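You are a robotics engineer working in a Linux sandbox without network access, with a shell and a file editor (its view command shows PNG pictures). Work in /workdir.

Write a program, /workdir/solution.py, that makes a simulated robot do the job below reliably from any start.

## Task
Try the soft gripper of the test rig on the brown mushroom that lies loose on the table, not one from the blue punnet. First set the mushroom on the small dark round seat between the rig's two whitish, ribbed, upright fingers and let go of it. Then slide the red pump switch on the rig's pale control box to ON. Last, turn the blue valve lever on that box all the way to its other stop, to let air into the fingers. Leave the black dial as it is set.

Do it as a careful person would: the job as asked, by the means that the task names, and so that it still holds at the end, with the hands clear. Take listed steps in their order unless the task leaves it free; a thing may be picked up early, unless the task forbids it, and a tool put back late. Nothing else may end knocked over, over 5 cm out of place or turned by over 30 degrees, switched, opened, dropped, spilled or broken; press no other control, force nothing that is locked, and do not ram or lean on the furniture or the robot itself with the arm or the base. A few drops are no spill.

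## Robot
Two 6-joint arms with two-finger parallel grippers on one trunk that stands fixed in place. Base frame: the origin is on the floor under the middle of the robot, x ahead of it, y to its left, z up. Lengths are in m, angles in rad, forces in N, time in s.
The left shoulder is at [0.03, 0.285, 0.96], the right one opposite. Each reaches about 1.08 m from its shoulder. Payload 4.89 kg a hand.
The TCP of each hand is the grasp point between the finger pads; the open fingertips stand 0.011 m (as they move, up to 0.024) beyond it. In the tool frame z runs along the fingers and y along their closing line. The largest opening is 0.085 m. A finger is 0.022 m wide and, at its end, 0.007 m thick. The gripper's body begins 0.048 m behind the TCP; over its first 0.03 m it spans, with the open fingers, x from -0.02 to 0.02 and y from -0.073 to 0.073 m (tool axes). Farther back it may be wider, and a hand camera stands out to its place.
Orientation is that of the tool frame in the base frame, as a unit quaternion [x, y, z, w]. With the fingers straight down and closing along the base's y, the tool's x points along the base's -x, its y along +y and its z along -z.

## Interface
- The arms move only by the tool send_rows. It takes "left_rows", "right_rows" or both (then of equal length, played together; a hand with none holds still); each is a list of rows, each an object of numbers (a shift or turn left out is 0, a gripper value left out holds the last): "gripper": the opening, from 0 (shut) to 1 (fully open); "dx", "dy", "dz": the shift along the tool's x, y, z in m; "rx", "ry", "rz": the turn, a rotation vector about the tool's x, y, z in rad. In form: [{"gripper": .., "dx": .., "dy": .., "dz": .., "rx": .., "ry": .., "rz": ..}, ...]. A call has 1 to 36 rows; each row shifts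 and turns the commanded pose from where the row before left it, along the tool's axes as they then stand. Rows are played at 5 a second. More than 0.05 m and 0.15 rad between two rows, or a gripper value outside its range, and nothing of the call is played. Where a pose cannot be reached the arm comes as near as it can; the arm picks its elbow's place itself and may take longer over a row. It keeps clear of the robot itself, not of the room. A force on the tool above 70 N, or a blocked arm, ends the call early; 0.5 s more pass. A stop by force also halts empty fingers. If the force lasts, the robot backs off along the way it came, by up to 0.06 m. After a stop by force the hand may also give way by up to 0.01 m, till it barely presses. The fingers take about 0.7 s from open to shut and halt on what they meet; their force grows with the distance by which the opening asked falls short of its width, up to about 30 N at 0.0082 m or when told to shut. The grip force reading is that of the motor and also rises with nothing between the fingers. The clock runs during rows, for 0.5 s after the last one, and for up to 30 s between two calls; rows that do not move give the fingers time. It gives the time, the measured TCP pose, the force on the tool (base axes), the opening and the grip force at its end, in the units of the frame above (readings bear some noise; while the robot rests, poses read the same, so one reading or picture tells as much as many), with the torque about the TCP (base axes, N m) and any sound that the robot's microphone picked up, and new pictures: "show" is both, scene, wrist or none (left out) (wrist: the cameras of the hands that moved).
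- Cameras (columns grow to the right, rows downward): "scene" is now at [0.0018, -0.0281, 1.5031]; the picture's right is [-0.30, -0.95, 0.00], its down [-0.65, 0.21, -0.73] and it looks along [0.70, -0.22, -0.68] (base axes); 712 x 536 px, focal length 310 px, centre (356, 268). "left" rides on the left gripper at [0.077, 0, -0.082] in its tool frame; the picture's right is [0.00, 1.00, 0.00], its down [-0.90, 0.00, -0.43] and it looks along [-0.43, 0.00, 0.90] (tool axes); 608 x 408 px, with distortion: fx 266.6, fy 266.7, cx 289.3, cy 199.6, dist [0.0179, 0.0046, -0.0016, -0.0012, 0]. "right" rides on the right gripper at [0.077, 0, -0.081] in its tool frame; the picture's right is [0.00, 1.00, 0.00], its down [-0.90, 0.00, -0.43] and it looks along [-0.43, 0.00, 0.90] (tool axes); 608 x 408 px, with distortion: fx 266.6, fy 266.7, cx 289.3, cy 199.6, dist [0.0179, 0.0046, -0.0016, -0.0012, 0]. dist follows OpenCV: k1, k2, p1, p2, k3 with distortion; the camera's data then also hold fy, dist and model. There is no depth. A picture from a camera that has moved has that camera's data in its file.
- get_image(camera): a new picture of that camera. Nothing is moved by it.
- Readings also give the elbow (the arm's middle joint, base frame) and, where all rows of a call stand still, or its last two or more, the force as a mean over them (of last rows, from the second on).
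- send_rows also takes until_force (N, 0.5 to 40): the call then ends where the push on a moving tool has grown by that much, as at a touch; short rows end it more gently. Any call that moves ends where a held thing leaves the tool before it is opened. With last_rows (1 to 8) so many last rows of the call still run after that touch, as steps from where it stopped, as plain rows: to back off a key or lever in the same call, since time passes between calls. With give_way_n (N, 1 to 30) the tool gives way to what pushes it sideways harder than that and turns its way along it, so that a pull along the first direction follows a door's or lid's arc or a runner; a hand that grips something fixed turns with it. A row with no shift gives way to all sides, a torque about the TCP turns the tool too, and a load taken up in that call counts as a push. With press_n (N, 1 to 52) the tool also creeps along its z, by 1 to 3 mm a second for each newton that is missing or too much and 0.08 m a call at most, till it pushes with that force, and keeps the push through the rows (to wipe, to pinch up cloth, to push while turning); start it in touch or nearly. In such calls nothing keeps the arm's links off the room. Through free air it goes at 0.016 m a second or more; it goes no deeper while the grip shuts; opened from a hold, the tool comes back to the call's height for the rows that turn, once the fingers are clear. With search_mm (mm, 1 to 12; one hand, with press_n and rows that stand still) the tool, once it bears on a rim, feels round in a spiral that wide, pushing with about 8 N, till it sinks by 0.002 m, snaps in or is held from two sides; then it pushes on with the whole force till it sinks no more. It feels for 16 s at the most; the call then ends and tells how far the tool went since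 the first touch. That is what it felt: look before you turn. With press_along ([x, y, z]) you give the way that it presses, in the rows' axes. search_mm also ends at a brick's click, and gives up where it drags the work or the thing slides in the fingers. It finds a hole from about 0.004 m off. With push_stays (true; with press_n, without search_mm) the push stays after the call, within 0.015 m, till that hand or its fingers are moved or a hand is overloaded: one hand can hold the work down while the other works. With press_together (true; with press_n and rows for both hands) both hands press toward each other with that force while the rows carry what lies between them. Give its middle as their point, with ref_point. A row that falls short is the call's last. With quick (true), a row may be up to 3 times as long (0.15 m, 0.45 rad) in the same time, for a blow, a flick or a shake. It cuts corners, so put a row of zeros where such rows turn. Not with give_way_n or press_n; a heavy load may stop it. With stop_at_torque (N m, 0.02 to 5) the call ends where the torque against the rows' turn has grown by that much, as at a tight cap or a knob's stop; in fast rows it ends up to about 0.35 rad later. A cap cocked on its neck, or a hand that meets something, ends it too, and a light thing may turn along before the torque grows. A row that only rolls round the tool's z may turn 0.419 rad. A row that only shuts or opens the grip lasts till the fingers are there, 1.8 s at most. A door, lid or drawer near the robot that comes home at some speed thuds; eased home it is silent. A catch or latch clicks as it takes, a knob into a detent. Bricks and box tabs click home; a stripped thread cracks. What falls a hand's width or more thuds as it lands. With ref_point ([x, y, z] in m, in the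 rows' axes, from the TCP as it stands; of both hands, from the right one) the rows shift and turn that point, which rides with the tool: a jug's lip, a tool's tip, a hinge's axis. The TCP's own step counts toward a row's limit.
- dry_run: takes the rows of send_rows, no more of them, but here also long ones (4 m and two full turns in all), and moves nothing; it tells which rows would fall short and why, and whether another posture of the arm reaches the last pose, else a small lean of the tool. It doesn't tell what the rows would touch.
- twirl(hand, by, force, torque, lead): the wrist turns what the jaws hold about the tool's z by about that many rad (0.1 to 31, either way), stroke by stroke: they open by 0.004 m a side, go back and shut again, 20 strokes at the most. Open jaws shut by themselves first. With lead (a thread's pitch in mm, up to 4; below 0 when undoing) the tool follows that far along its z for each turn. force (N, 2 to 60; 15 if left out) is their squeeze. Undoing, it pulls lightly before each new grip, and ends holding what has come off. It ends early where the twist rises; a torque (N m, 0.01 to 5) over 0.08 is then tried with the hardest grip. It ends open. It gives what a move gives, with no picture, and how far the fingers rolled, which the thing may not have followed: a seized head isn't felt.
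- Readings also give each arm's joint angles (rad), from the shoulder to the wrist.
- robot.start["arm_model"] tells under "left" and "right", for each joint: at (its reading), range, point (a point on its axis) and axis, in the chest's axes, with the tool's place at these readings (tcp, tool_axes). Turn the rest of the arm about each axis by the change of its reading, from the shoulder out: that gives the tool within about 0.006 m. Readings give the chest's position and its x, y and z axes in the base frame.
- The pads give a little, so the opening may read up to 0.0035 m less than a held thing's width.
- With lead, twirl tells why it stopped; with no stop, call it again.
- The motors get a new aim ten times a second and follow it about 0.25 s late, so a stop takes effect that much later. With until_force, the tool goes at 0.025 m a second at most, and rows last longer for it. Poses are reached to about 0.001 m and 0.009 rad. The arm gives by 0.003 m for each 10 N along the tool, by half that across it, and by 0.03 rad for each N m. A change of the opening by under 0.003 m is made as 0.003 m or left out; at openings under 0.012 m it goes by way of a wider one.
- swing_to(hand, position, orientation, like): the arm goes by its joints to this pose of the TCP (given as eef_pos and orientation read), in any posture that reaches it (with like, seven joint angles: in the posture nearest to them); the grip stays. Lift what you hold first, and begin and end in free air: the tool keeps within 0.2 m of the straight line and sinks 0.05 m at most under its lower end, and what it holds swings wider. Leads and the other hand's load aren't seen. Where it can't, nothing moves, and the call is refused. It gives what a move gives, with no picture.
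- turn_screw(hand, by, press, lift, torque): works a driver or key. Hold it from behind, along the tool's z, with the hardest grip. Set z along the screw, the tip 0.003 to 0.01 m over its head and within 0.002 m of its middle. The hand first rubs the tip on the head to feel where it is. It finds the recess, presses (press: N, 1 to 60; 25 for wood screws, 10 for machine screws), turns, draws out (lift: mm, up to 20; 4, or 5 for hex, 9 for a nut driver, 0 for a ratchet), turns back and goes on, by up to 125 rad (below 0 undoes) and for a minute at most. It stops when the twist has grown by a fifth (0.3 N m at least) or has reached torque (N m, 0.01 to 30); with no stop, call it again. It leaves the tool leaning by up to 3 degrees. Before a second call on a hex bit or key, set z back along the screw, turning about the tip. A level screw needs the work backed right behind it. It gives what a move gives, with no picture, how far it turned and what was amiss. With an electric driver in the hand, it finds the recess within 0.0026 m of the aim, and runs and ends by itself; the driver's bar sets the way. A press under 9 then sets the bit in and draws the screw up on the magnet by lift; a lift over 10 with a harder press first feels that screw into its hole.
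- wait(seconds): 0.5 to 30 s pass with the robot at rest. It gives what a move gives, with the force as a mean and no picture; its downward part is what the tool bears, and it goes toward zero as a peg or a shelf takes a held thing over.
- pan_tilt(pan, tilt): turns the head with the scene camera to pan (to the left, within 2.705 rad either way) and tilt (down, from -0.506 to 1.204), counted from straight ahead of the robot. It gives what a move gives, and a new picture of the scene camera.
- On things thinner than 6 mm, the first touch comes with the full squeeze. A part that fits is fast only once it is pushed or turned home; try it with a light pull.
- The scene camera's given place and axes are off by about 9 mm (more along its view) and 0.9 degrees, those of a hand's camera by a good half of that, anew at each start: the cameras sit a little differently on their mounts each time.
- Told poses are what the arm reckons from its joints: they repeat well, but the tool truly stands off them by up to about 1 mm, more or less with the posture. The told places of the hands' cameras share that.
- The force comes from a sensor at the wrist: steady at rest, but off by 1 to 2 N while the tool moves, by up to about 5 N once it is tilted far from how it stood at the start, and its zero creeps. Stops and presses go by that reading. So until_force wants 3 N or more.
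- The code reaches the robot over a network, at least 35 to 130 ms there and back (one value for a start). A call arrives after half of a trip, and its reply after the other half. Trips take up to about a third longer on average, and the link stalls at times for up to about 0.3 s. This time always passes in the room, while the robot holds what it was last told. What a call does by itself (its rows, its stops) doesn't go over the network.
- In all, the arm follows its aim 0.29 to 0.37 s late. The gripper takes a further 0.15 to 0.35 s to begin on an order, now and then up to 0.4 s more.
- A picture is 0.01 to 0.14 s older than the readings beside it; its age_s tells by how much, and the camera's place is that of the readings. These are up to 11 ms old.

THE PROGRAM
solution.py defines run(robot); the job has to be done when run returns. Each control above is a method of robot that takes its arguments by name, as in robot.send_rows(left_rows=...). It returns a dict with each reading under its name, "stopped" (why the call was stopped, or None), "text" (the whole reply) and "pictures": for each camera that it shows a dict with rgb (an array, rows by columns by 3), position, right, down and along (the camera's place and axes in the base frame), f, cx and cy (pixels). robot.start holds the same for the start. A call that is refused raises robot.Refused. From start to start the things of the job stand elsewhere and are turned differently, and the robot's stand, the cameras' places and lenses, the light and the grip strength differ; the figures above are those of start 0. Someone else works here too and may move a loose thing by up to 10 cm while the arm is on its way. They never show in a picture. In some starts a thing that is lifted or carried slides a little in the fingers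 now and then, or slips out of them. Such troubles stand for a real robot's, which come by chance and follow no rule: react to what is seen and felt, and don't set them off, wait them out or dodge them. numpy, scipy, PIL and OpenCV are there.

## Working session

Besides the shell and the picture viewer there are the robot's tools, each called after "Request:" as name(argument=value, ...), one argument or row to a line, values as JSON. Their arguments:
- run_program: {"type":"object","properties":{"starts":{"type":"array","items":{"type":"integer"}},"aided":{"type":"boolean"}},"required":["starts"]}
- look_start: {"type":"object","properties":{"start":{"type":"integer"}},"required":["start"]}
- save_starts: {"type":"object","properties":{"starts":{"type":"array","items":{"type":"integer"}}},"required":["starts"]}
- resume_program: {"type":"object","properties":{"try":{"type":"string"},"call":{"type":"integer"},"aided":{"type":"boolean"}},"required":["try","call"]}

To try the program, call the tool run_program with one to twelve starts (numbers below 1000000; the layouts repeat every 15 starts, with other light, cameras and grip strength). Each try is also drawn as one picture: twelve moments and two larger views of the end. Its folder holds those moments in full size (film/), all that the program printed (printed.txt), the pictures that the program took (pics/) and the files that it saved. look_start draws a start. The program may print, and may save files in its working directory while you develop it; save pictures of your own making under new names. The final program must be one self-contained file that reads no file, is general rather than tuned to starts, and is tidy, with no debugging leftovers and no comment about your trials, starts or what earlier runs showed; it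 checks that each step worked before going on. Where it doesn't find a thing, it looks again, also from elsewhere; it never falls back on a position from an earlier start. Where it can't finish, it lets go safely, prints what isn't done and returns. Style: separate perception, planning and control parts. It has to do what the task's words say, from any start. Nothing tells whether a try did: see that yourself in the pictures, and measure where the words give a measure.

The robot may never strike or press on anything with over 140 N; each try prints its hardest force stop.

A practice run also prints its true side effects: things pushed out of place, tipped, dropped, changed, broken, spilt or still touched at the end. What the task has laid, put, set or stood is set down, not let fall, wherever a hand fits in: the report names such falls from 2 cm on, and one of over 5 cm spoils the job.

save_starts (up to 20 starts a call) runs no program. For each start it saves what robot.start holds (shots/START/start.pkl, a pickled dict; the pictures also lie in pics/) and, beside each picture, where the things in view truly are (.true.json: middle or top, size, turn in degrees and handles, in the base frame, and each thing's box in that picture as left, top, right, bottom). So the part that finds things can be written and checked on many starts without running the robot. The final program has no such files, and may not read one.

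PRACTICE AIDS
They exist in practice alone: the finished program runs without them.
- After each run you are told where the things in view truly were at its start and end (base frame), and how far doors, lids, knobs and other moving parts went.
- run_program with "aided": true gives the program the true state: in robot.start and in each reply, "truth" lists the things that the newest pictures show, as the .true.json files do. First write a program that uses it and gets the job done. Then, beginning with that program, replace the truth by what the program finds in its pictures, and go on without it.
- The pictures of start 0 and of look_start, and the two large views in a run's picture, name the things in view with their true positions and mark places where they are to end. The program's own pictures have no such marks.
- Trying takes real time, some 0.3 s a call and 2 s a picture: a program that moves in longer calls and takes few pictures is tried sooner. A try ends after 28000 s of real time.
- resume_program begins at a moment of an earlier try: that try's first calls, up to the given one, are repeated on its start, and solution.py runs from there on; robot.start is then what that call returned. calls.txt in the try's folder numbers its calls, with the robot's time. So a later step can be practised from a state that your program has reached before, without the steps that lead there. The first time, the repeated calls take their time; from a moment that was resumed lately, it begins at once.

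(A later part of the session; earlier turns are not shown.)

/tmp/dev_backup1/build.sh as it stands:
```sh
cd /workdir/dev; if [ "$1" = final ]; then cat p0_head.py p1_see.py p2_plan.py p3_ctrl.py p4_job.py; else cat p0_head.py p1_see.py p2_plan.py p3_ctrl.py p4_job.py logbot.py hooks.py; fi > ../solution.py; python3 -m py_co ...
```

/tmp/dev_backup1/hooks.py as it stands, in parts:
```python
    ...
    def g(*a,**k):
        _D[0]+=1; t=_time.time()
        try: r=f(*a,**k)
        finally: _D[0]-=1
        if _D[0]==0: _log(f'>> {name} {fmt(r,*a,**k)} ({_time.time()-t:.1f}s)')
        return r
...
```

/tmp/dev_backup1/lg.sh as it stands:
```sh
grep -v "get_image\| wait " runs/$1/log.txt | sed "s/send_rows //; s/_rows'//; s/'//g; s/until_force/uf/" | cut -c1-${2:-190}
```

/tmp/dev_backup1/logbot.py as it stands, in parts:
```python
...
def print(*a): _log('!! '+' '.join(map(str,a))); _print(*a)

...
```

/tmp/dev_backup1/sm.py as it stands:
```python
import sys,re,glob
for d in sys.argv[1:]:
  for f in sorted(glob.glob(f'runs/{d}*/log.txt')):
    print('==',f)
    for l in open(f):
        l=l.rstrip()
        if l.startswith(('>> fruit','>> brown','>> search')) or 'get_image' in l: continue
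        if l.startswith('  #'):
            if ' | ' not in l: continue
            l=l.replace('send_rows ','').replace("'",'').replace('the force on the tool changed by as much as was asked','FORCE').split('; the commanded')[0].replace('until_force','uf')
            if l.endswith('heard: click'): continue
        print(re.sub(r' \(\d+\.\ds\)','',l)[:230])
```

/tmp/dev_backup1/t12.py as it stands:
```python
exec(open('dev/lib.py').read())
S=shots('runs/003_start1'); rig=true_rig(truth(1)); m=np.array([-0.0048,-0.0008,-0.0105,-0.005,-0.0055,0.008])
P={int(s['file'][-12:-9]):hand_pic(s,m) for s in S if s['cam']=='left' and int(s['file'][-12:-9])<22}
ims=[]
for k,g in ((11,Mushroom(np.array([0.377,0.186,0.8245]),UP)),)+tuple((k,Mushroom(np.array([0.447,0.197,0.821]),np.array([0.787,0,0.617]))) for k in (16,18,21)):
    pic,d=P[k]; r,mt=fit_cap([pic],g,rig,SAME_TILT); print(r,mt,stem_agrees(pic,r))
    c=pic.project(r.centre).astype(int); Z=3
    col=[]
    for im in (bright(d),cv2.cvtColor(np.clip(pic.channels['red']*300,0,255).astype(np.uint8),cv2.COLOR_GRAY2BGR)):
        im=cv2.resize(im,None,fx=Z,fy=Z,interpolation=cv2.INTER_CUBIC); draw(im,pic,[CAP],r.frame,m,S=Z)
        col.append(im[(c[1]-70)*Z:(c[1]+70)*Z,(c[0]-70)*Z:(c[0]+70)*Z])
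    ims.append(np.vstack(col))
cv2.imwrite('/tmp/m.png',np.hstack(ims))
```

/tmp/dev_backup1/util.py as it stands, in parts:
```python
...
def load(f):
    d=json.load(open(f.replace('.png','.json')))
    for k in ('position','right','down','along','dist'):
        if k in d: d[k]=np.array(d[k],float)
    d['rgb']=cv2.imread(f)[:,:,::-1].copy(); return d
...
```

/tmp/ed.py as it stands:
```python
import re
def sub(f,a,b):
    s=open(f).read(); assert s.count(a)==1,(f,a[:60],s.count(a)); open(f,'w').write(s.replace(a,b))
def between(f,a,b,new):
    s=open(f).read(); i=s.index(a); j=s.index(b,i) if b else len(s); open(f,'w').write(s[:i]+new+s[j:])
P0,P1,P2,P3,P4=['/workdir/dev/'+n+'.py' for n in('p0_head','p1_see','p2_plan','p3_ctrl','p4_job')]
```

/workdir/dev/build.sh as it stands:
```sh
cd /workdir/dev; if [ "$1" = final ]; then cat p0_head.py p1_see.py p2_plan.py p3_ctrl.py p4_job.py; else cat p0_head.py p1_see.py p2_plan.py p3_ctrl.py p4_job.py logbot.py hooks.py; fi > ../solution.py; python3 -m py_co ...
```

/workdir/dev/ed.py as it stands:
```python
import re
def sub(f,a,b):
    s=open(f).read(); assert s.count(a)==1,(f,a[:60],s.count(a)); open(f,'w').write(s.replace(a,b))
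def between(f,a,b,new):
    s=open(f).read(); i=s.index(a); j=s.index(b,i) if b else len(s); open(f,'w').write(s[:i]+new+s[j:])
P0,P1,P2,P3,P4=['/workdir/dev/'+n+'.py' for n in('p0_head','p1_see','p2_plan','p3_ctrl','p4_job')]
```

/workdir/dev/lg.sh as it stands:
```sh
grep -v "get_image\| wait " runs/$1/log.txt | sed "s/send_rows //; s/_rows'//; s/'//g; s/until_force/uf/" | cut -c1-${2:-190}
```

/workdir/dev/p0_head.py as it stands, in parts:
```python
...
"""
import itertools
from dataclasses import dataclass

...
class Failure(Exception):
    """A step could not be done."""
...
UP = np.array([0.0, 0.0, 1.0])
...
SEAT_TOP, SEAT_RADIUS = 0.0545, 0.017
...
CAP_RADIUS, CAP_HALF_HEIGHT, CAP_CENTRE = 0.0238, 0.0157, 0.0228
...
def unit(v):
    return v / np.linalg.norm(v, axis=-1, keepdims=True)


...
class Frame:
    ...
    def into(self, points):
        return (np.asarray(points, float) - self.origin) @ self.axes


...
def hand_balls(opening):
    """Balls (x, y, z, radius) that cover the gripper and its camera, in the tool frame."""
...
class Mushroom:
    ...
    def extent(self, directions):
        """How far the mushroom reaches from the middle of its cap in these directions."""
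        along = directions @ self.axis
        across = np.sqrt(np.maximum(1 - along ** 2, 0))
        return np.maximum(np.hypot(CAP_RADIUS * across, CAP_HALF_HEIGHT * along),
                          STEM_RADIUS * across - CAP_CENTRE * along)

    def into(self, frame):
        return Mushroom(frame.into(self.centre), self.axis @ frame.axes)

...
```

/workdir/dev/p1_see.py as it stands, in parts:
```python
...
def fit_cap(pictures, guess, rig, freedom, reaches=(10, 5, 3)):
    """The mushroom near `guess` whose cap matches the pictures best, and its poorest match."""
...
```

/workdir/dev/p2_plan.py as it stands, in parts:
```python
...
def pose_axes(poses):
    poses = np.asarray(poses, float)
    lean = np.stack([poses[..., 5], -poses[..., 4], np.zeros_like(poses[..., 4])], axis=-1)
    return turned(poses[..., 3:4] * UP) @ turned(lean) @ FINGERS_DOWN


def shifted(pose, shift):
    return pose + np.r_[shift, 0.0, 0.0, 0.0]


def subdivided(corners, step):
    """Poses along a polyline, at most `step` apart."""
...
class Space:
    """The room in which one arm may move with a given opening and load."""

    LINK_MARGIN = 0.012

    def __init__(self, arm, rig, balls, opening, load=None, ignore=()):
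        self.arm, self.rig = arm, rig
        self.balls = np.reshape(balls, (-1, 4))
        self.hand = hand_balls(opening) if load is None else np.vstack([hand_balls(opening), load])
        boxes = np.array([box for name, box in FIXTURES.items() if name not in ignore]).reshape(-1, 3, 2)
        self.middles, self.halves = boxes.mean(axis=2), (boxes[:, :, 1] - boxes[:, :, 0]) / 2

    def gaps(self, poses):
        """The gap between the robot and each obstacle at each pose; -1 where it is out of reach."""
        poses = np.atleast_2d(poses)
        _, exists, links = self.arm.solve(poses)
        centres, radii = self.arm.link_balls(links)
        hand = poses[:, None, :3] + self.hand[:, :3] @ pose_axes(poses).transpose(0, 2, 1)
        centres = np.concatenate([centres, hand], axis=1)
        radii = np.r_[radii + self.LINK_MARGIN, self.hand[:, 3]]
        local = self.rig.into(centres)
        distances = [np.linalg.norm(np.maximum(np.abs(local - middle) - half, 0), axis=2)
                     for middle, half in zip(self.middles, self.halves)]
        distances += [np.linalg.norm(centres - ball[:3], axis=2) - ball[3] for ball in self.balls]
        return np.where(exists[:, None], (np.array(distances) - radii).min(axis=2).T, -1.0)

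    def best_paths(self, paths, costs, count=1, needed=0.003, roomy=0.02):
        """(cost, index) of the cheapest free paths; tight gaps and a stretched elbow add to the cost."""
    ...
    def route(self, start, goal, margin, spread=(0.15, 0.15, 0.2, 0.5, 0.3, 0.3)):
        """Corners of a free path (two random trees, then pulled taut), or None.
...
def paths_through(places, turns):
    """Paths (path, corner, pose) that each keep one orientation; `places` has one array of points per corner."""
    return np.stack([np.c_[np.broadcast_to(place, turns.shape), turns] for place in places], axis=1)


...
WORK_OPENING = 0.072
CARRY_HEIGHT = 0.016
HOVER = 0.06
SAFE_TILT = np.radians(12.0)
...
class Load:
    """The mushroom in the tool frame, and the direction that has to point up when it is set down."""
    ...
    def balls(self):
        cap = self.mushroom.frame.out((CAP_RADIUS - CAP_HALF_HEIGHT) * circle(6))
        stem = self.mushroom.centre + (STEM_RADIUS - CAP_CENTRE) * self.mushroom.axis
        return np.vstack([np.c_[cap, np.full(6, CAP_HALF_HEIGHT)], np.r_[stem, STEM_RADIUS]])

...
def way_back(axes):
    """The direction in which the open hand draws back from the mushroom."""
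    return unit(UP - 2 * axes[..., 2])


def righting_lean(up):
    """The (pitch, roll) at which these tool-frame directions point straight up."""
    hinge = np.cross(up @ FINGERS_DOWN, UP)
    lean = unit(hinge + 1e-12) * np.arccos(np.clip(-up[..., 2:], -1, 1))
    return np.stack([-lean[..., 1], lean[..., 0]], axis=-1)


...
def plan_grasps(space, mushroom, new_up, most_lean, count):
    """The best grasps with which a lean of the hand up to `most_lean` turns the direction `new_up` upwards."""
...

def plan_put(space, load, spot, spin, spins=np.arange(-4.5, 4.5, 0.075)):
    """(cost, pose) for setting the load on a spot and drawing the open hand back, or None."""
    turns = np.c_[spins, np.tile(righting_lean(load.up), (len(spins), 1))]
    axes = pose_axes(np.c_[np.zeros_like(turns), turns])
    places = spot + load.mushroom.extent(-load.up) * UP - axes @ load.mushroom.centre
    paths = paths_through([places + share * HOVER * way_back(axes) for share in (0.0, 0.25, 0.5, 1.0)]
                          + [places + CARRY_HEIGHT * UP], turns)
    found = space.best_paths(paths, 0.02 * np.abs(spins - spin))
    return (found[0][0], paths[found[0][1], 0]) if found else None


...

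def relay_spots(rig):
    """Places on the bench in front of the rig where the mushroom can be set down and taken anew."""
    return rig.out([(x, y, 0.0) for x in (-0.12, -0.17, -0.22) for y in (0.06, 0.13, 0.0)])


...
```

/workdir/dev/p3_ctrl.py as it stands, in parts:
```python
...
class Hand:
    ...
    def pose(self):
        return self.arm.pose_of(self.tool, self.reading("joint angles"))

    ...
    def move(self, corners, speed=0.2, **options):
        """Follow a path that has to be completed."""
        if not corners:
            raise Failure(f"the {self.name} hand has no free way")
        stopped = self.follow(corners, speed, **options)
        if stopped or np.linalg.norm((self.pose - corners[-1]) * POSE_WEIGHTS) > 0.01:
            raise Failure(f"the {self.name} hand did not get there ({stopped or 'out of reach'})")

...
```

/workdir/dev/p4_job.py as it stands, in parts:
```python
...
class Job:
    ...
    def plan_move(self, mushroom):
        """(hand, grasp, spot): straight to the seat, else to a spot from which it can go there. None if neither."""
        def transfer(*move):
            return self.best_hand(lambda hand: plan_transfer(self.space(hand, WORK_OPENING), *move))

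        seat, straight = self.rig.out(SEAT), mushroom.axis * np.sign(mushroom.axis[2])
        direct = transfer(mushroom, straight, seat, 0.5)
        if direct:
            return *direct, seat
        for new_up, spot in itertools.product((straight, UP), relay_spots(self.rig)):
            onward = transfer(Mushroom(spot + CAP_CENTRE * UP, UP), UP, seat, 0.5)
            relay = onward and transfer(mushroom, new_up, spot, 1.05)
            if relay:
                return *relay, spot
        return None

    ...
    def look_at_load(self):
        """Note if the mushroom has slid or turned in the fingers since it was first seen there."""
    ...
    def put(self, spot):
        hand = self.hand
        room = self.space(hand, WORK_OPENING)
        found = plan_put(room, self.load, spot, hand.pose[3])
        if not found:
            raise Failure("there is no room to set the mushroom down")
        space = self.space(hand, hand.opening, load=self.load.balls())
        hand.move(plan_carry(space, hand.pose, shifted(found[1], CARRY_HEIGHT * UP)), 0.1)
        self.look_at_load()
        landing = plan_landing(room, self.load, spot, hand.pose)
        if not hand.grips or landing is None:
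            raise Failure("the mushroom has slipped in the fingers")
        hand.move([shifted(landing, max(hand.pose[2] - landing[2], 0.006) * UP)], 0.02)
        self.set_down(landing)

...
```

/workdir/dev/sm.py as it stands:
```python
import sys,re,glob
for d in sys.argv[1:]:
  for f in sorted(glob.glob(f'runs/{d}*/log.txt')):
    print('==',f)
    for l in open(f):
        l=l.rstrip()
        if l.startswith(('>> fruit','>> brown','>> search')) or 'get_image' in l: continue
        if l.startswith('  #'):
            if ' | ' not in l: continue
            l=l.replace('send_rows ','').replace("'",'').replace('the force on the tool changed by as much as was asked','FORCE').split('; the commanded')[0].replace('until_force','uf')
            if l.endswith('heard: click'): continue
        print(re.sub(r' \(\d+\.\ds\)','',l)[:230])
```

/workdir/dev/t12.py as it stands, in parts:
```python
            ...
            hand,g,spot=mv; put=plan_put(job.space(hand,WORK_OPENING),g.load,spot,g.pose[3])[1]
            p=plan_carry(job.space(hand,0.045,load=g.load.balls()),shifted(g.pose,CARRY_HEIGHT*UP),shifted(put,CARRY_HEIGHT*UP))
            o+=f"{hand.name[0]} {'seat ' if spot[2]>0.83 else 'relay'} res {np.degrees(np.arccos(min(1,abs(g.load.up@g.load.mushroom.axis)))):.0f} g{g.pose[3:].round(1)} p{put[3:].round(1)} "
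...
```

```bash
cd /workdir; cat > /tmp/e3.py <<'E'
exec(open('/workdir/dev/ed.py').read())
sub(P0,'import itertools\n','import copy\nimport itertools\n')
sub(P2,'with a given opening and load."""','with a given opening of its hand."""')
sub(P2,'opening, load=None, ignore=()','opening, ignore=()')
sub(P2,"        self.hand = hand_balls(opening) if load is None else np.vstack([hand_balls(opening), load])\n","        self.hand = hand_balls(opening)\n")
sub(P2,'''    def gaps(self, poses):''','''    def holding(self, load):
        space = copy.copy(self)
        space.hand = np.vstack([hand_balls(2 * CAP_RADIUS), load.balls()])
        return space

    def gaps(self, poses):''')
between(P2,'def plan_put','def relay_spots','''def plan_landings(space, load, spot, spin, spins):
    """(cost, pose), best first, for setting the load on a spot and drawing the open hand back."""
    turns = np.c_[spins, np.tile(righting_lean(load.up), (len(spins), 1))]
    axes = pose_axes(np.c_[np.zeros_like(turns), turns])
    places = spot + load.mushroom.extent(-load.up) * UP - axes @ load.mushroom.centre
    paths = paths_through([places + share * HOVER * way_back(axes) for share in (0.0, 0.25, 0.5, 1.0)]
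                          + [places + CARRY_HEIGHT * UP], turns)
    return [(cost, paths[k, 0]) for cost, k in space.best_paths(paths, 0.03 * np.abs(spins - spin), count=20)]


def replan_landing(space, load, spot, pose):
    """The pose near `pose` that sets the load on a spot as straight as the room allows, or None."""
    up_now = UP @ pose_axes(pose)
    for share in (0.0, 0.5, 1.0):
        up = unit(load.up + share * (up_now - load.up))
        found = plan_landings(space, Load(load.mushroom, up), spot, pose[3], pose[3] + np.linspace(-0.15, 0.15, 5))
        if found and up @ load.up > np.cos(SAFE_TILT):
            return found[0][1]
    return None


# Ways from the table up to the seat, in the rig frame: where the climb begins and where it ends.
RAMPS = [((-0.10, 0.0), (-0.06, 0.0)), ((-0.10, 0.05), (-0.05, 0.015)), ((-0.10, -0.04), (-0.05, -0.015)),
         ((-0.10, 0.11), (-0.04, 0.012)), ((-0.13, 0.0), (-0.07, 0.0))]


def plan_ramp(space, pose):
    """Corners that lead up to a pose over the seat, or None; a pose elsewhere needs no ramp."""
    if np.linalg.norm(space.rig.into(pose[:3])[:2]) > 0.04:
        return [pose]
    ramps = ([shifted(pose, space.rig.axes @ [*foot, -SEAT_TOP]), shifted(pose, space.rig.axes @ [*top, 0.0]), pose]
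             for foot, top in RAMPS)
    return next((ramp for ramp in ramps if space.gaps(subdivided(ramp, 0.01)).min() > 0.003), None)


def plan_put(space, load, spot, spin):
    """(cost, pose) for the end of a carry to a spot, or None."""
    for cost, landing in plan_landings(space, load, spot, spin, np.arange(-4.5, 4.5, 0.075)):
        above = shifted(landing, CARRY_HEIGHT * UP)
        if plan_ramp(space.holding(load), above):
            return cost, above
    return None


def plan_carry(space, start, goal, rise=0.0):
    """A path that keeps the load low over the bench, or None."""
    near = np.linalg.norm((goal - start)[:3]) < 0.04
    down, up = ([end] if near else plan_ramp(space, end) or [end] for end in (start, goal))
    path = space.route(down[0], up[0], 0.016, spread=(0.1, 0.1, rise, 0.5, 0.0, 0.0))
    return path and down[:0:-1] + path + up[1:]


def plan_transfer(space, mushroom, new_up, spot, most_lean):
    """(cost, grasp) for setting the mushroom on a spot with the direction `new_up` upwards, or None."""
    options = []
    for grasp in plan_grasps(space, mushroom, new_up, most_lean, 16):
        put = plan_put(space, grasp.load, spot, grasp.pose[3])
        if put:
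            options.append((grasp.cost + put[0], grasp, put[1]))
    for cost, grasp, end in sorted(options, key=lambda option: option[0])[:3]:
        if plan_carry(space.holding(grasp.load), shifted(grasp.pose, CARRY_HEIGHT * UP), end):
            return cost, grasp
    return None


''')
between(P4,'''        room = self.space(hand, WORK_OPENING)''','''        if not hand.grips or landing''','''        space = self.space(hand, WORK_OPENING)
        found = plan_put(space, self.load, spot, hand.pose[3])
        if not found:
            raise Failure("there is no room to set the mushroom down")
        way = space.holding(self.load), hand.pose, found[1]
        hand.move(plan_carry(*way) or plan_carry(*way, rise=0.05), 0.1)
        self.look_at_load()
        landing = replan_landing(space, self.load, spot, hand.pose)
''')
f='/workdir/dev/t12.py'
sub(f,'job.space(hand,0.045,load=g.load.balls()),shifted(g.pose,CARRY_HEIGHT*UP),shifted(put,CARRY_HEIGHT*UP))','job.space(hand,0.045).holding(g.load),shifted(g.pose,CARRY_HEIGHT*UP),put)')
E
python3 /tmp/e3.py; sh dev/build.sh
(OMP_NUM_THREADS=1 python3 dev/t12.py 1 0 > /tmp/o0 2>&1 &  OMP_NUM_THREADS=1 python3 dev/t12.py 2 1 > /tmp/o1 2>&1; wait); cat /tmp/o0 /tmp/o1 | grep -v "seat .*\] \[\[-10, 0, .\], \[-6, 0, 9\]\] [012]s"
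```

```text
1495 ../solution.py
 0 0 at [-0.17  0.09] r seat  res 0 g[0.1 0.3 0.1] p[-0.9  0.3  0.1] [[-10, 5, 4], [-5, 1, 9]] 1s
 0 4 at [-0.13  0.03] r seat  res 0 g[ 3.  -0.5 -0.1] p[2.3 0.4 0.1] [[-10, -4, 4], [-5, -2, 9]] 1s
 0 5 at [-0.15  0.08] r seat  res 0 g[-1.3 -0.7  0.1] p[-1.   0.2  0.3] [[-10, 5, 4], [-5, 1, 9]] 1s
 2 3 at [-0.17 -0.02] l relay res 0 g[-1.7 -0.1  0.2] p[-1.4  0.8 -0. ] [] 3s
 4 0 at [-0.19  0.03] r seat  res 0 g[0.2 0.3 0.1] p[-0.9  0.3  0.1] [[-10, 5, 4], [-5, 1, 9]] 1s
 4 1 at [-0.23 -0.05] r seat  res 0 g[-2.  -0.4  0.1] p[-0.7 -0.4  0.1] [[-10, -4, 4], [-5, -2, 9]] 1s
 4 3 at [-0.14  0.03] r seat  res 0 g[ 2.   0.7 -0.1] p[ 2.3 -0.2 -0.5] [[-13, 0, 4], [-7, 0, 9]] 0s
 4 4 at [-0.17  0.05] r relay res 52 g[-0.1  0.3  0.1] p[-0.4  0.3  0.1] [] 20s
 6 1 at [-0.25  0.25] r relay res 0 g[ 0.4  0.6 -0.1] p[ 2.   0.6 -0.1] [] 2s
 6 2 at [-0.21  0.13] r seat  res 0 g[0.2 0.3 0. ] p[-0.7  0.3  0. ] [[-10, 5, 3], [-5, 1, 9]] 1s
 6 3 at [-0.22  0.17] r seat  res 0 g[ 1.1  0.6 -0.1] p[ 2.4 -0.3  0. ] [[-10, 5, 4], [-5, 1, 9]] 1s
 6 4 at [-0.23  0.2 ] r relay res 52 g[0.  0.4 0.1] p[1.2 0.4 0.1] [] 11s
 6 5 at [-0.14  0.03] r seat  res 0 g[-0.8 -0.6  0.1] p[-0.9  0.3  0.3] [[-10, 5, 4], [-5, 1, 9]] 1s
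 8 0 at [-0.13  0.41] r seat  res 0 g[0.1 0.3 0.1] p[-0.9  0.3  0.1] [[-10, 5, 4], [-5, 1, 9]] 1s
 8 1 at [-0.21  0.44] r relay res 0 g[0.2 0.7 0.1] p[2.2 0.7 0.1] [] 2s
 8 4 at [-0.13  0.35] r seat  res 0 g[1.3 0.6 0.1] p[ 2.3 -0.3 -0. ] [[-10, 5, 4], [-5, 1, 9]] 1s
10 3 at [-0.25  0.42] r seat  res 0 g[ 2.5 -0.4 -0.1] p[-1.7  0.5  0. ] [[-13, 0, 4], [-7, 0, 9]] 1s
12 3 at [-0.13  0.02] l seat  res 0 g[ 0.3 -0.4  0.1] p[-1.5  0.5 -0.1] [[-10, -4, 4], [-5, -1, 9]] 1s
14 3 at [-0.25  0.09] l seat  res 0 g[-1.6  0.6  0. ] p[-1.6 -0.3 -0.1] [[-10, 5, 4], [-5, 2, 9]] 1s
14 4 at [-0.13 -0.01] l relay res 0 g[-1.6 -0.1 -0.2] p[-1.4  0.8  0. ] [] 3s
 3 5 at [-0.15  0.05] l seat  res 0 g[1.  0.4 0.2] p[ 0.8 -0.5  0. ] [[-10, -4, 4], [-5, -1, 9]] 1s
 5 0 at [-0.29  0.48] l seat  res 0 g[0.7 0.  0. ] p[0.7 0.  0. ] [[-31, 41, 4], [-10, 0, 4], [-6, 0, 9]] 1s
 5 1 at [-0.22  0.5 ] l seat  res 0 g[0.7 0.  0. ] p[0.7 0.  0. ] [[-33, 44, 4], [-10, 0, 4], [-6, 0, 9]] 1s
 5 3 at [-0.27  0.43] l seat  res 0 g[2.4 0.4 0.2] p[ 0.7 -0.3 -0.4] [[-29, 36, 4], [-10, 0, 4], [-6, 0, 9]] 0s
 7 4 at [-0.13  0.02] l relay res 0 g[1.6 0.2 0.1] p[ 1.7 -0.7  0. ] [] 3s
 9 3 at [-0.17  0.12] l seat  res 0 g[-0.4  0.4 -0.1] p[ 1.7 -0.5  0.1] [[-10, -4, 4], [-5, -2, 9]] 1s
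 9 4 at [-0.17  0.08] l seat  res 0 g[-3.  -0.5  0.1] p[-1.5  0.4 -0.1] [[-10, -4, 4], [-5, -2, 9]] 1s
 9 5 at [-0.25  0.2 ] l seat  res 0 g[-2.7  0.6  0. ] p[-1.6 -0.3 -0. ] [[-10, 5, 4], [-5, 2, 9]] 1s
11 1 at [-0.27  0.36] l seat  res 0 g[-0.4 -0.1  0. ] p[-1.6 -0.1  0. ] [[-26, 27, 4], [-10, 0, 4], [-6, 0, 9]] 1s
13 0 at [-0.25  0.25] r relay res 0 g[-2.4 -0.8  0.1] p[-1.3 -0.8  0.1] [] 2s
13 3 at [-0.15  0.08] r seat  res 0 g[-0.7  0.5  0. ] p[-0.5 -0.4  0.3] [[-10, -4, 4], [-5, -2, 9]] 0s
13 4 at [-0.23  0.21] r relay res 52 g[-2.  -0.7  0.1] p[-1.3 -0.7  0.1] [] 12s
13 5 at [-0.2   0.16] r relay res 52 g[0.5 0.4 0.1] p[1.2 0.4 0.1] [] 12s
```

```bash
cd /workdir; cat > /tmp/e4.py <<'E'
exec(open('/workdir/dev/ed.py').read())
sub(P4,'''        for new_up, spot in itertools.product((straight, UP), relay_spots(self.rig)):
''','''        spots = relay_spots(self.rig)
        elsewhere = spots[np.linalg.norm(spots - mushroom.centre, axis=1) > 0.09]
        for new_up, spot in [(straight, spot) for spot in spots] + [(UP, spot) for spot in elsewhere]:
''')
s=open('/workdir/dev/sm.py').read()
s=s.replace("        if l.startswith('  #'):","        if re.search(r'^>> fit_cap.*intool=\\[\\S+ \\S+ [3-7]\\d\\.',l) and float(re.search(r'match=(\\S+)',l)[1])>0.5: continue\n        if l.startswith('  #'):")
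s=s.replace("print(re.sub","l=l.replace('the commanded pose is now the measured one','').replace('box c=','').replace('resting_mushroom','rest').replace('>> ','')\n        print(re.sub")
open('/workdir/dev/sm.py','w').write(s)
E
python3 /tmp/e4.py; sh dev/build.sh
```

```text
1497 ../solution.py
```

Request:
run_program(
  starts=[7,2,6,8],
  aided=true,
)

```text
start 7: the program ran to its end; ended at 317 s after 154 calls; force stops 0; side effects: none; picture: runs/009_start7/film.png
truly, at the start (base frame, m): brown mushroom middle [0.525, 0.136, 0.819], turned 119.0 degrees; seat between the soft fingers top [0.705, -0.15, 0.853], turned -90.0 degrees; air pump switch middle [0.867, -0.072, 0.897], slid to 0.0 (shut 0.0, open 0.016); air valve middle [0.875, -0.211, 0.901], turned to -50.0 degrees (shut -50.0, open 50.0); force gauge middle [0.511, -0.33, 1.042], slid to -0.0 (shut 0.0, open 0.065); tester lever middle [0.601, -0.381, 1.122], turned to -0.0 degrees (shut 0.0, open 90.0); gauge power key middle [0.478, -0.314, 0.995], slid to -0.0 (shut 0.0, open 0.002); gauge zero key middle [0.478, -0.346, 0.995], slid to -0.0 (shut 0.0, open 0.002); right soft finger tip middle [0.705, -0.196, 0.908], turned to -0.0 degrees (shut 0.0, open 40.0)
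truly, at the end (base frame, m): brown mushroom middle [0.705, -0.145, 0.873], turned 156.0 degrees; seat between the soft fingers top [0.705, -0.15, 0.853], turned -90.0 degrees; air pump switch middle [0.883, -0.072, 0.897], slid to 0.016 (shut 0.0, open 0.016); air valve middle [0.875, -0.211, 0.901], turned to -50.0 degrees (shut -50.0, open 50.0); tester lever middle [0.601, -0.381, 1.122], turned to -0.0 degrees (shut 0.0, open 90.0); force gauge middle [0.511, -0.33, 1.042], slid to -0.0 (shut 0.0, open 0.065); gauge zero key middle [0.478, -0.346, 0.995], slid to -0.0 (shut 0.0, open 0.002); gauge power key middle [0.478, -0.314, 0.995], slid to -0.0 (shut 0.0, open 0.002)
truly, parts that move: air pump switch slides from 0 (shut) to 16 (open) mm: 0 at the start, 0 to 16 on the way, 16 at the end; air valve turns from -50 (shut) to 50 (open) degrees: -50 at the start, -50 to -50 on the way, -50 at the end; force gauge slides from 0 (shut) to 65 (open) mm: -0 at the start, -0 to -0 on the way, -0 at the end; tester lever turns from 0 (shut) to 90 (open) degrees: -0 at the start, -0 to -0 on the way, -0 at the end; gauge power key slides from 0 (shut) to 2 (open) mm: -0 at the start, -0 to -0 on the way, -0 at the end; gauge zero key slides from 0 (shut) to 2 (open) mm: -0 at the start, -0 to -0 on the way, -0 at the end; right soft finger tip turns from 0 (shut) to 40 (open) degrees: -0 at the start, -0.1 to -0 on the way, -0.1 at the end; left soft finger tip turns from 0 (shut) to 40 (open) degrees: -0 at the start, -0 to -0 on the way, -0 at the end
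Looking again: the left hand did not get there (stopped in row 10 (left hand): the held thing left the tool; the commanded pose is now the measured one).
Stopped: the switch does not go to its stop. Not done: slide the pump switch to ON; turn the valve lever to its other stop; have the mushroom stay on the seat; take the hands clear.

start 2: the program ran to its end; ended at 149 s after 67 calls; force stops 0; side effects: none; picture: runs/009_start2/film.png
truly, at the start (base frame, m): brown mushroom middle [0.449, -0.06, 0.819], turned -141.0 degrees; seat between the soft fingers top [0.655, 0.0, 0.853], turned -90.0 degrees; air pump switch middle [0.817, 0.078, 0.897], slid to 0.0 (shut 0.0, open 0.016); air valve middle [0.825, -0.06, 0.901], turned to -50.0 degrees (shut -50.0, open 50.0); tester lever middle [0.552, -0.23, 1.122], turned to -0.0 degrees (shut 0.0, open 90.0); force gauge middle [0.461, -0.18, 1.042], slid to -0.0 (shut 0.0, open 0.065); gauge zero key middle [0.428, -0.196, 0.995], slid to -0.0 (shut 0.0, open 0.002); gauge power key middle [0.428, -0.164, 0.995], slid to -0.0 (shut 0.0, open 0.002); left soft finger tip middle [0.655, 0.046, 0.908], turned to -0.0 degrees (shut 0.0, open 40.0); lime middle [0.47, 0.292, 0.824]; left soft finger upper link middle [0.655, 0.047, 0.885], turned to -0.1 degrees (shut 0.0, open 40.0); left soft finger lower link middle [0.655, 0.047, 0.862], turned to -0.1 degrees (shut 0.0, open 40.0); right soft finger tip middle [0.655, -0.046, 0.908], turned to -0.0 degrees (shut 0.0, open 40.0); left soft finger root middle [0.655, 0.047, 0.839], turned to -0.2 degrees (shut 0.0, open 40.0); right soft finger upper link middle [0.655, -0.047, 0.885], turned to -0.1 degrees (shut 0.0, open 40.0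); right soft finger lower link middle [0.655, -0.047, 0.862], turned to -0.1 degrees (shut 0.0, open 40.0)
truly, at the end (base frame, m): brown mushroom middle [0.655, -0.002, 0.873], turned -142.0 degrees; seat between the soft fingers top [0.655, 0.0, 0.853], turned -90.0 degrees; air pump switch middle [0.833, 0.078, 0.897], slid to 0.016 (shut 0.0, open 0.016); air valve middle [0.825, -0.08, 0.901], turned to 50.0 degrees (shut -50.0, open 50.0); tester lever middle [0.552, -0.23, 1.122], turned to -0.0 degrees (shut 0.0, open 90.0); force gauge middle [0.461, -0.18, 1.042], slid to -0.0 (shut 0.0, open 0.065)
truly, parts that move: air pump switch slides from 0 (shut) to 16 (open) mm: 0 at the start, 0 to 16 on the way, 16 at the end; air valve turns from -50 (shut) to 50 (open) degrees: -50 at the start, -50 to 50 on the way, 50 at the end; tester lever turns from 0 (shut) to 90 (open) degrees: -0 at the start, -0 to -0 on the way, -0 at the end; force gauge slides from 0 (shut) to 65 (open) mm: -0 at the start, -0 to -0 on the way, -0 at the end; gauge zero key slides from 0 (shut) to 2 (open) mm: -0 at the start, -0 to -0 on the way, -0 at the end; gauge power key slides from 0 (shut) to 2 (open) mm: -0 at the start, -0 to -0 on the way, -0 at the end; left soft finger tip turns from 0 (shut) to 40 (open) degrees: -0 at the start, -0 to 12.8 on the way, 12.8 at the end; left soft finger upper link turns from 0 (shut) to 40 (open) degrees: -0.1 at the start, -0.1 to 12 on the way, 12 at the end
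Done: the mushroom is on the seat, the pump is on and the valve is open.

start 6: the program ran to its end; ended at 132 s after 67 calls; force stops 0; side effects: none; picture: runs/009_start6/film.png
truly, at the start (base frame, m): brown mushroom middle [0.966, -0.013, 0.819], turned 129.0 degrees; seat between the soft fingers top [0.668, -0.039, 0.853], turned 135.0 degrees; air pump switch middle [0.609, -0.209, 0.897], slid to 0.0 (shut 0.0, open 0.016); air valve middle [0.505, -0.116, 0.901], turned to -50.0 degrees (shut -50.0, open 50.0); pressure regulator middle [0.553, -0.161, 0.898], turned to 120.0 degrees (shut 0.0, open 270.0); finger rig plug middle [0.37, -0.018, 0.915], turned 135.0 degrees; left soft finger tip middle [0.701, -0.071, 0.908], turned to -0.0 degrees (shut 0.0, open 40.0); right soft finger tip middle [0.636, -0.006, 0.908], turned to -0.0 degrees (shut 0.0, open 40.0); left soft finger upper link middle [0.701, -0.072, 0.885], turned to -0.1 degrees (shut 0.0, open 40.0); right soft finger upper link middle [0.635, -0.006, 0.885], turned to -0.1 degrees (shut 0.0, open 40.0); tester lever middle [0.578, 0.197, 1.122], turned to -0.0 degrees (shut 0.0, open 90.0); air hose middle [0.587, -0.057, 0.821]; left soft finger lower link middle [0.701, -0.072, 0.862], turned to -0.1 degrees (shut 0.0, open 40.0); right soft finger lower link middle [0.635, -0.006, 0.862], turned to -0.1 degrees (shut 0.0, open 40.0); left soft finger root middle [0.701, -0.072, 0.839], turned to -0.2 degrees (shut 0.0, open 40.0); finger rig cord middle [0.426, -0.015, 0.818]
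truly, at the end (base frame, m): brown mushroom middle [0.668, -0.038, 0.873], turned -113.0 degrees; seat between the soft fingers top [0.668, -0.039, 0.853], turned 135.0 degrees; air pump switch middle [0.598, -0.22, 0.897], slid to 0.016 (shut 0.0, open 0.016); air valve middle [0.492, -0.103, 0.901], turned to 50.0 degrees (shut -50.0, open 50.0); tester lever middle [0.578, 0.197, 1.122], turned to -0.0 degrees (shut 0.0, open 90.0)
truly, parts that move: air pump switch slides from 0 (shut) to 16 (open) mm: 0 at the start, 0 to 16 on the way, 16 at the end; air valve turns from -50 (shut) to 50 (open) degrees: -50 at the start, -50 to 50 on the way, 50 at the end; pressure regulator turns from 0 (shut) to 270 (open) degrees: 120 at the start, 120 to 120 on the way, 120 at the end; left soft finger tip turns from 0 (shut) to 40 (open) degrees: -0 at the start, -0 to 12.8 on the way, 12.8 at the end; right soft finger tip turns from 0 (shut) to 40 (open) degrees: -0 at the start, -0 to 12.8 on the way, 12.8 at the end; left soft finger upper link turns from 0 (shut) to 40 (open) degrees: -0.1 at the start, -0.1 to 12.1 on the way, 12.1 at the end; right soft finger upper link turns from 0 (shut) to 40 (open) degrees: -0.1 at the start, -0.1 to 11.9 on the way, 11.9 at the end; tester lever turns from 0 (shut) to 90 (open) degrees: -0 at the start, -0 to -0 on the way, -0 at the end
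Done: the mushroom is on the seat, the pump is on and the valve is open.

start 8: the program ran to its end; ended at 221 s after 123 calls; force stops 0; side effects: none; picture: runs/009_start8/film.png
truly, at the start (base frame, m): brown mushroom middle [0.979, -0.17, 0.819], turned 23.0 degrees; seat between the soft fingers top [0.598, 0.032, 0.853], turned 135.0 degrees; air pump switch middle [0.538, -0.138, 0.897], slid to 0.0 (shut 0.0, open 0.016); air valve middle [0.435, -0.046, 0.901], turned to -50.0 degrees (shut -50.0, open 50.0); tester lever middle [0.508, 0.268, 1.122], turned to -0.0 degrees (shut 0.0, open 90.0); force gauge middle [0.607, 0.296, 1.042], slid to -0.0 (shut 0.0, open 0.065); right soft finger tip middle [0.565, 0.064, 0.908], turned to -0.0 degrees (shut 0.0, open 40.0); pressure regulator middle [0.482, -0.091, 0.898], turned to 120.0 degrees (shut 0.0, open 270.0); finger rig plug middle [0.3, 0.052, 0.915], turned 135.0 degrees; right soft finger upper link middle [0.564, 0.065, 0.885], turned to -0.1 degrees (shut 0.0, open 40.0); right soft finger lower link middle [0.564, 0.065, 0.862], turned to -0.1 degrees (shut 0.0, open 40.0); left soft finger tip middle [0.63, -0.001, 0.908], turned to -0.0 degrees (shut 0.0, open 40.0); left soft finger upper link middle [0.631, -0.001, 0.885], turned to -0.1 degrees (shut 0.0, open 40.0); right soft finger root middle [0.564, 0.065, 0.839], turned to -0.2 degrees (shut 0.0, open 40.0); left soft finger lower link middle [0.631, -0.001, 0.862], turned to -0.1 degrees (shut 0.0, open 40.0); air hose middle [0.516, 0.014, 0.821]
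truly, at the end (base frame, m): brown mushroom middle [0.599, 0.031, 0.873], turned 43.0 degrees; seat between the soft fingers top [0.598, 0.032, 0.853], turned 135.0 degrees; air pump switch middle [0.527, -0.149, 0.897], slid to 0.016 (shut 0.0, open 0.016); air valve middle [0.421, -0.032, 0.901], turned to 50.0 degrees (shut -50.0, open 50.0); tester lever middle [0.508, 0.268, 1.122], turned to -0.0 degrees (shut 0.0, open 90.0); force gauge middle [0.607, 0.296, 1.042], slid to -0.0 (shut 0.0, open 0.065)
truly, parts that move: air pump switch slides from 0 (shut) to 16 (open) mm: 0 at the start, 0 to 16 on the way, 16 at the end; air valve turns from -50 (shut) to 50 (open) degrees: -50 at the start, -50 to 50 on the way, 50 at the end; tester lever turns from 0 (shut) to 90 (open) degrees: -0 at the start, -0 to -0 on the way, -0 at the end; force gauge slides from 0 (shut) to 65 (open) mm: -0 at the start, -0 to -0 on the way, -0 at the end; right soft finger tip turns from 0 (shut) to 40 (open) degrees: -0 at the start, -0 to 12.8 on the way, 12.8 at the end; pressure regulator turns from 0 (shut) to 270 (open) degrees: 120 at the start, 120 to 120 on the way, 120 at the end; right soft finger upper link turns from 0 (shut) to 40 (open) degrees: -0.1 at the start, -0.1 to 12.1 on the way, 12.1 at the end; right soft finger lower link turns from 0 (shut) to 40 (open) degrees: -0.1 at the start, -0.1 to 11.1 on the way, 11.1 at the end
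Looking again: the right hand did not get there (stopped in row 14 (right hand): the held thing left the tool; the commanded pose is now the measured one).
Looking again: the right hand did not get there (stopped in row 30 (right hand): the held thing left the tool; the commanded pose is now the measured one).
Done: the mushroom is on the seat, the pump is on and the valve is open.
```

```bash
cd /workdir; python3 dev/sm.py 009_start7 009_start8 | cut -c1-180;  python3 dev/sm.py 009_start2 009_start6 | grep "read_\|rest\|==\|FORCE"; for r in 2 6; do tail -n 8 runs/009_start$r/log.txt | grep fit_cap; done; sh dev/lg.sh 009_start7 | tail -n 22
```

```text
== runs/009_start7/log.txt
measure_rig [ 0.7064 -0.1394  0.7974] -3.88 err [1.4 10.6 -2.6] -3.88 mount [4.1 -0.8 -2.9 2.3 6.2 3.8] match 0.70
rest [0.5253 0.1348 0.8185] tilt=0 az=73 match=0.91 intool=[34.6 3.8 122.4] true c=[0.525, 0.136, 0.819] tilt=0
fit_cap [0.5249 0.1356 0.8189] tilt=0 az=98 match=0.53 intool=[-0.0 -0.3 4.7] true c=[0.525, 0.136, 0.819] tilt=0
fit_cap [0.5259 0.1337 0.8169] tilt=19 az=103 match=0.95 intool=[-0.9 0.2 7.2] true c=[0.525, 0.136, 0.819] tilt=0
  #32 {left_rows: 23} t=63.0 p=[0.5722, -0.0186, 0.8428] F=[0.7, -0.5, -1.2] w=0.0437 g=0.6 | stopped in row 10 (left hand): the held thing left the tool
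!! Looking again: the left hand did not get there (stopped in row 10 (left hand): the held thing left the tool; ).
fit_cap [ 0.5791 -0.0127  0.8442] tilt=17 az=106 match=0.30 intool=[5.8 7.5 -4.9] true c=[0.571, -0.019, 0.818] tilt=53
rest [ 0.5699 -0.0189  0.8171] tilt=52 az=-30 match=0.79 intool=[30.2 -2.8 123.8] true c=[0.57, -0.019, 0.818] tilt=52
fit_cap [ 0.57   -0.0191  0.8176] tilt=51 az=-29 match=0.72 intool=[0.7 -0.2 14.3] true c=[0.57, -0.019, 0.818] tilt=52
fit_cap [ 0.5703 -0.0186  0.8166] tilt=48 az=-33 match=0.91 intool=[0.3 0.2 15.5] true c=[0.57, -0.018, 0.818] tilt=52
fit_cap [ 0.7053 -0.1278  0.8924] tilt=2 az=160 match=0.64 intool=[8.2 -2.8 5.6] true c=[0.707, -0.138, 0.887] tilt=7
  #65 {left_rows: 21, uf: 3} t=121.4 p=[0.7066, -0.1347, 0.8933] F=[0.1, -0.4, 1.0] w=0.0456 g=5.8 | stopped in row 16 (left hand): FORCE
  #66 {left_rows: 10, uf: 3} t=123.0 p=[0.7066, -0.1347, 0.8933] F=[-0.3, -0.3, 1.1] w=0.0456 g=5.7 | stopped in row 5 (left hand): FORCE
  #67 {left_rows: 10, uf: 3} t=124.7 p=[0.7066, -0.1347, 0.8933] F=[0.3, -0.4, 1.0] w=0.0456 g=5.8 | stopped in row 5 (left hand): FORCE
rest [ 0.6605 -0.2309  0.8267] tilt=164 az=-77 match=0.91 intool=[36.2 16.0 118.9] true c=[0.661, -0.231, 0.827] tilt=165
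fit_cap [ 0.6606 -0.2313  0.8268] tilt=164 az=-82 match=0.83 intool=[-0.1 0.8 14.2] true c=[0.661, -0.231, 0.827] tilt=165
fit_cap [ 0.6601 -0.2328  0.8241] tilt=160 az=-110 match=0.90 intool=[-1.8 -0.3 17.2] true c=[0.66, -0.231, 0.827] tilt=165
fit_cap [ 0.707  -0.1421  0.8821] tilt=170 az=-127 match=0.63 intool=[-3.4 0.0 19.8] true c=[0.707, -0.14, 0.888] tilt=173
  #109 {left_rows: 22, uf: 3} t=209.2 p=[0.7052, -0.1411, 0.8856] F=[0.2, 0.0, 0.7] w=0.0456 g=5.4 | stopped in row 19 (left hand): FORCE
rest [ 0.7057 -0.1444  0.8719] tilt=180 az=58 match=0.82 intool=[44.0 -3.1 126.9] true c=[0.705, -0.145, 0.873] tilt=164
  #125 {left_rows: 9, uf: 7} t=245.0 p=[0.8585, -0.0689, 0.9157] F=[-1.9, -0.1, 0.9] w=0.0 g=32.8 | heard: click | stopped in row 9 (left hand): FORCE
read_switch 10.2 match 0.78 true 0.016
  #133 {left_rows: 6, uf: 7} t=264.6 p=[0.8585, -0.0698, 0.9166] F=[-2.1, -0.7, 0.7] w=0.0 g=33.0 | stopped in row 6 (left hand): FORCE
read_switch 10.0 match 0.82 true 0.016
  #141 {left_rows: 5, uf: 7} t=284.1 p=[0.8584, -0.07, 0.9161] F=[-2.3, -0.4, 0.3] w=0.0 g=32.3 | stopped in row 5 (left hand): FORCE
read_switch 10.2 match 0.83 true 0.016
  #149 {left_rows: 6, uf: 7} t=303.7 p=[0.8585, -0.0694, 0.9166] F=[-1.7, -0.2, 0.3] w=0.0 g=33.2 | stopped in row 6 (left hand): FORCE
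read_switch 10.2 match 0.83 true 0.016
!! Stopped: the switch does not go to its stop. Not done: slide the pump switch to ON; turn the valve lever to its other stop; have the mushroom stay on the seat; take the hands cl
== runs/009_start8/log.txt
measure_rig [0.5974 0.032  0.8005] -135.13 err [-0.6 -0.0 0.5] -0.13 mount [0.6 1.7 5.9 -1.6 1.0 7.9] match 0.77
rest [ 0.9786 -0.1693  0.8189] tilt=0 az=-41 match=0.87 intool=[31.0 -1.1 124.5] true c=[0.979, -0.17, 0.819] tilt=0
fit_cap [ 0.9782 -0.1693  0.8185] tilt=1 az=-12 match=0.74 intool=[-0.5 0.1 11.5] true c=[0.979, -0.17, 0.819] tilt=0
fit_cap [ 0.9797 -0.1694  0.8178] tilt=4 az=14 match=0.93 intool=[-1.9 0.0 13.2] true c=[0.979, -0.17, 0.819] tilt=0
  #32 {right_rows: 27} t=55.2 p=[0.7873, -0.0078, 0.8509] F=[0.2, 0.1, 1.4] w=0.0432 g=0.1 | stopped in row 14 (right hand): the held thing left the tool
!! Looking again: the right hand did not get there (stopped in row 14 (right hand): the held thing left the tool; ).
fit_cap [ 0.8121 -0.0235  0.8265] tilt=21 az=160 match=0.63 intool=[-20.7 -1.4 28.0] true c=[0.827, -0.033, 0.818] tilt=53
rest [ 0.8264 -0.0321  0.819 ] tilt=52 az=175 match=0.80 intool=[37.6 4.9 123.9] true c=[0.827, -0.033, 0.818] tilt=53
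fit_cap [ 0.8244 -0.0328  0.8181] tilt=52 az=177 match=0.87 intool=[-0.2 0.2 14.5] true c=[0.827, -0.033, 0.818] tilt=53
fit_cap [ 0.8296 -0.0319  0.8169] tilt=73 az=168 match=0.92 intool=[-2.7 1.1 19.4] true c=[0.827, -0.033, 0.818] tilt=53
  #60 {right_rows: 34} t=98.2 p=[0.649, 0.0771, 0.8916] F=[-0.5, -0.3, 0.2] w=0.0424 g=0.0 | stopped in row 30 (right hand): the held thing left the tool
!! Looking again: the right hand did not get there (stopped in row 30 (right hand): the held thing left the tool; ).
fit_cap [0.6509 0.0844 0.8929] tilt=35 az=48 match=0.37 intool=[4.3 9.4 -2.1] true c=[0.679, 0.089, 0.819] tilt=0
rest [0.6779 0.0894 0.8189] tilt=0 az=-82 match=0.94 intool=[43.3 -12.0 177.5] true c=[0.679, 0.089, 0.819] tilt=0
fit_cap [0.6788 0.0907 0.8194] tilt=0 az=-16 match=0.70 intool=[-0.0 -0.8 4.6] true c=[0.679, 0.089, 0.819] tilt=0
fit_cap [0.6791 0.0899 0.819 ] tilt=6 az=-21 match=0.92 intool=[-0.5 0.2 5.4] true c=[0.679, 0.089, 0.819] tilt=1
fit_cap [0.5994 0.0289 0.8863] tilt=9 az=67 match=0.96 intool=[-3.1 0.7 7.7] true c=[0.599, 0.03, 0.889] tilt=0
  #92 {right_rows: 20, uf: 3} t=152.8 p=[0.5974, 0.0317, 0.8822] F=[-0.2, -0.5, 1.4] w=0.0456 g=6.9 | stopped in row 19 (right hand): FORCE
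rest [0.5978 0.0304 0.8723] tilt=0 az=-37 match=0.91 intool=[30.1 6.0 125.6] true c=[0.599, 0.03, 0.873] tilt=0
  #106 {right_rows: 17, uf: 5} t=180.7 p=[0.539, -0.1363, 0.917] F=[1.5, 0.1, 0.8] w=0.0 g=22.7 | heard: click | stopped in row 9 (right hand): FORCE
read_switch 14.9 match 0.86 true 0.016
  #115 {right_rows: 17, uf: 5} t=206.7 p=[0.4358, -0.0171, 0.9168] F=[1.8, -0.7, 0.7] w=0.0 g=22.7 | heard: click | stopped in row 10 (right hand): FORCE
read_valve 48.8 match 0.95 true 50.0
fit_cap [0.5988 0.0306 0.8724] tilt=0 az=-15 match=0.69 intool=[32.6 -0.9 123.1] true c=[0.599, 0.03, 0.873] tilt=0
!! Done: the mushroom is on the seat, the pump is on and the valve is open.
== runs/009_start2/log.txt
rest [ 0.449  -0.0588  0.8201] tilt=0 az=125 match=0.85 intool=[28.9 0.4 122.1] true c=[0.449, -0.06, 0.819] tilt=0
  #36 {left_rows: 21, uf: 3} t=71.9 p=[0.656, 0.0016, 0.8838] F=[-0.7, 0.0, 0.9] w=0.0456 g=5.7 | stopped in row 18 (left hand): FORCE
rest [ 6.546e-01 -6.000e-04  8.723e-01] tilt=0 az=65 match=0.93 intool=[31.7 2.6 124.7] true c=[0.654, -0.002, 0.873] tilt=0
  #50 {left_rows: 17, uf: 5} t=104.6 p=[0.8151, 0.0785, 0.9166] F=[-0.8, 0.0, 0.3] w=0.0 g=35.0 | heard: click | stopped in row 10 (left hand): FORCE
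read_switch 15.0 match 0.83 true 0.016
  #59 {left_rows: 16, uf: 5} t=134.9 p=[0.8001, -0.0774, 0.9197] F=[-0.5, 0.4, -0.1] w=0.0 g=34.9 | heard: click | stopped in row 11 (left hand): FORCE
read_valve 49.1 match 0.97 true 50.0
== runs/009_start6/log.txt
rest [ 0.9656 -0.0134  0.8211] tilt=0 az=174 match=0.93 intool=[28.7 -2.5 123.4] true c=[0.966, -0.013, 0.819] tilt=0
  #36 {right_rows: 23, uf: 3} t=63.6 p=[0.6733, -0.0426, 0.8905] F=[0.7, -0.4, 1.0] w=0.0452 g=4.3 | stopped in row 20 (right hand): FORCE
rest [ 0.6682 -0.037   0.8744] tilt=11 az=-147 match=0.88 intool=[29.1 2.3 124.5] true c=[0.668, -0.038, 0.873] tilt=0
  #50 {right_rows: 16, uf: 5} t=91.5 p=[0.6102, -0.2074, 0.9178] F=[1.0, 0.5, -0.3] w=0.0 g=20.5 | stopped in row 10 (right hand): FORCE
read_switch 15.0 match 0.86 true 0.016
  #59 {right_rows: 16, uf: 5} t=117.9 p=[0.5072, -0.0872, 0.9174] F=[2.3, -0.2, -0.5] w=0.0 g=19.9 | heard: click | stopped in row 10 (right hand): FORCE
read_valve 52.8 match 0.98 true 50.0
>> fit_cap box c=[ 6.544e-01 -5.000e-04  8.724e-01] tilt=0 az=147 match=0.81 intool=[32.3 0.5 123.4] true c=[0.655, -0.002, 0.873] tilt=0 (0.0s)
>> fit_cap box c=[ 0.6673 -0.037   0.8744] tilt=0 az=-144 match=0.73 intool=[31.2 0.1 123.5] true c=[0.668, -0.038, 0.873] tilt=0 (0.0s)
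  #131 {left: 15} t=259.8 p=[0.8508, -0.068, 0.9466] F=[-0.1, -0.6, 0.3] w=0.0 g=34.3
  #132 {left: 10, uf: 5} t=262.6 p=[0.8528, -0.0681, 0.9171] F=[-0.8, -0.5, 0.6] w=0.0 g=35.1
  #133 {left: 6, uf: 7} t=264.6 p=[0.8585, -0.0698, 0.9166] F=[-2.1, -0.7, 0.7] w=0.0 g=33.0 | stopped in row 6 (left hand): the force on the tool changed by as much as was asked; the comman
  #134 {left: 8} t=267.1 p=[0.8578, -0.0678, 0.9467] F=[-0.4, -1.0, -0.1] w=0.0 g=34.6
  #135 {left: 15} t=271.1 p=[0.8695, -0.0274, 0.9869] F=[-1.2, -1.2, -0.1] w=0.0 g=34.3
>> read_switch 10.0 match 0.82 true 0.016 (0.0s)
  #138 {left: 3} t=275.6 p=[0.8696, -0.0275, 0.9869] F=[-1.3, -1.0, -0.4] w=0.0 g=34.7
  #139 {left: 15} t=279.5 p=[0.8497, -0.0677, 0.9473] F=[-0.6, -0.2, 0.1] w=0.0 g=34.9
  #140 {left: 10, uf: 5} t=282.3 p=[0.8535, -0.0684, 0.9174] F=[-0.4, -0.9, 0.7] w=0.0 g=34.5
  #141 {left: 5, uf: 7} t=284.1 p=[0.8584, -0.07, 0.9161] F=[-2.3, -0.4, 0.3] w=0.0 g=32.3 | stopped in row 5 (left hand): the force on the tool changed by as much as was asked; the commande
  #142 {left: 8} t=286.5 p=[0.8582, -0.068, 0.9469] F=[-0.2, -0.9, -0.3] w=0.0 g=34.3
  #143 {left: 15} t=290.6 p=[0.869, -0.0269, 0.9875] F=[0.2, -1.2, -0.2] w=0.0 g=34.3
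>> read_switch 10.2 match 0.83 true 0.016 (0.0s)
  #146 {left: 3} t=295.1 p=[0.869, -0.0269, 0.9875] F=[-0.3, -0.6, 0.3] w=0.0 g=34.7
  #147 {left: 15} t=298.9 p=[0.8509, -0.067, 0.947] F=[0.0, -0.9, 0.3] w=0.0 g=34.8
  #148 {left: 10, uf: 5} t=301.7 p=[0.8532, -0.0694, 0.9168] F=[-0.9, -1.1, 0.0] w=0.0 g=34.5
  #149 {left: 6, uf: 7} t=303.7 p=[0.8585, -0.0694, 0.9166] F=[-1.7, -0.2, 0.3] w=0.0 g=33.2 | stopped in row 6 (left hand): the force on the tool changed by as much as was asked; the comman
  #150 {left: 8} t=306.1 p=[0.8581, -0.0675, 0.9468] F=[-0.4, -1.2, -0.2] w=0.0 g=35.0
  #151 {left: 15} t=310.1 p=[0.8687, -0.027, 0.9871] F=[-0.4, -1.3, 0.1] w=0.0 g=34.6
>> read_switch 10.2 match 0.83 true 0.016 (0.0s)
!! Stopped: the switch does not go to its stop. Not done: slide the pump switch to ON; turn the valve lever to its other stop; have the mushroom stay on the seat; take the hands clear.
  #154 {left: 22} t=316.7 p=[0.3994, 0.5196, 1.329] F=[-0.5, -0.7, -0.5] w=0.0 g=34.3
```

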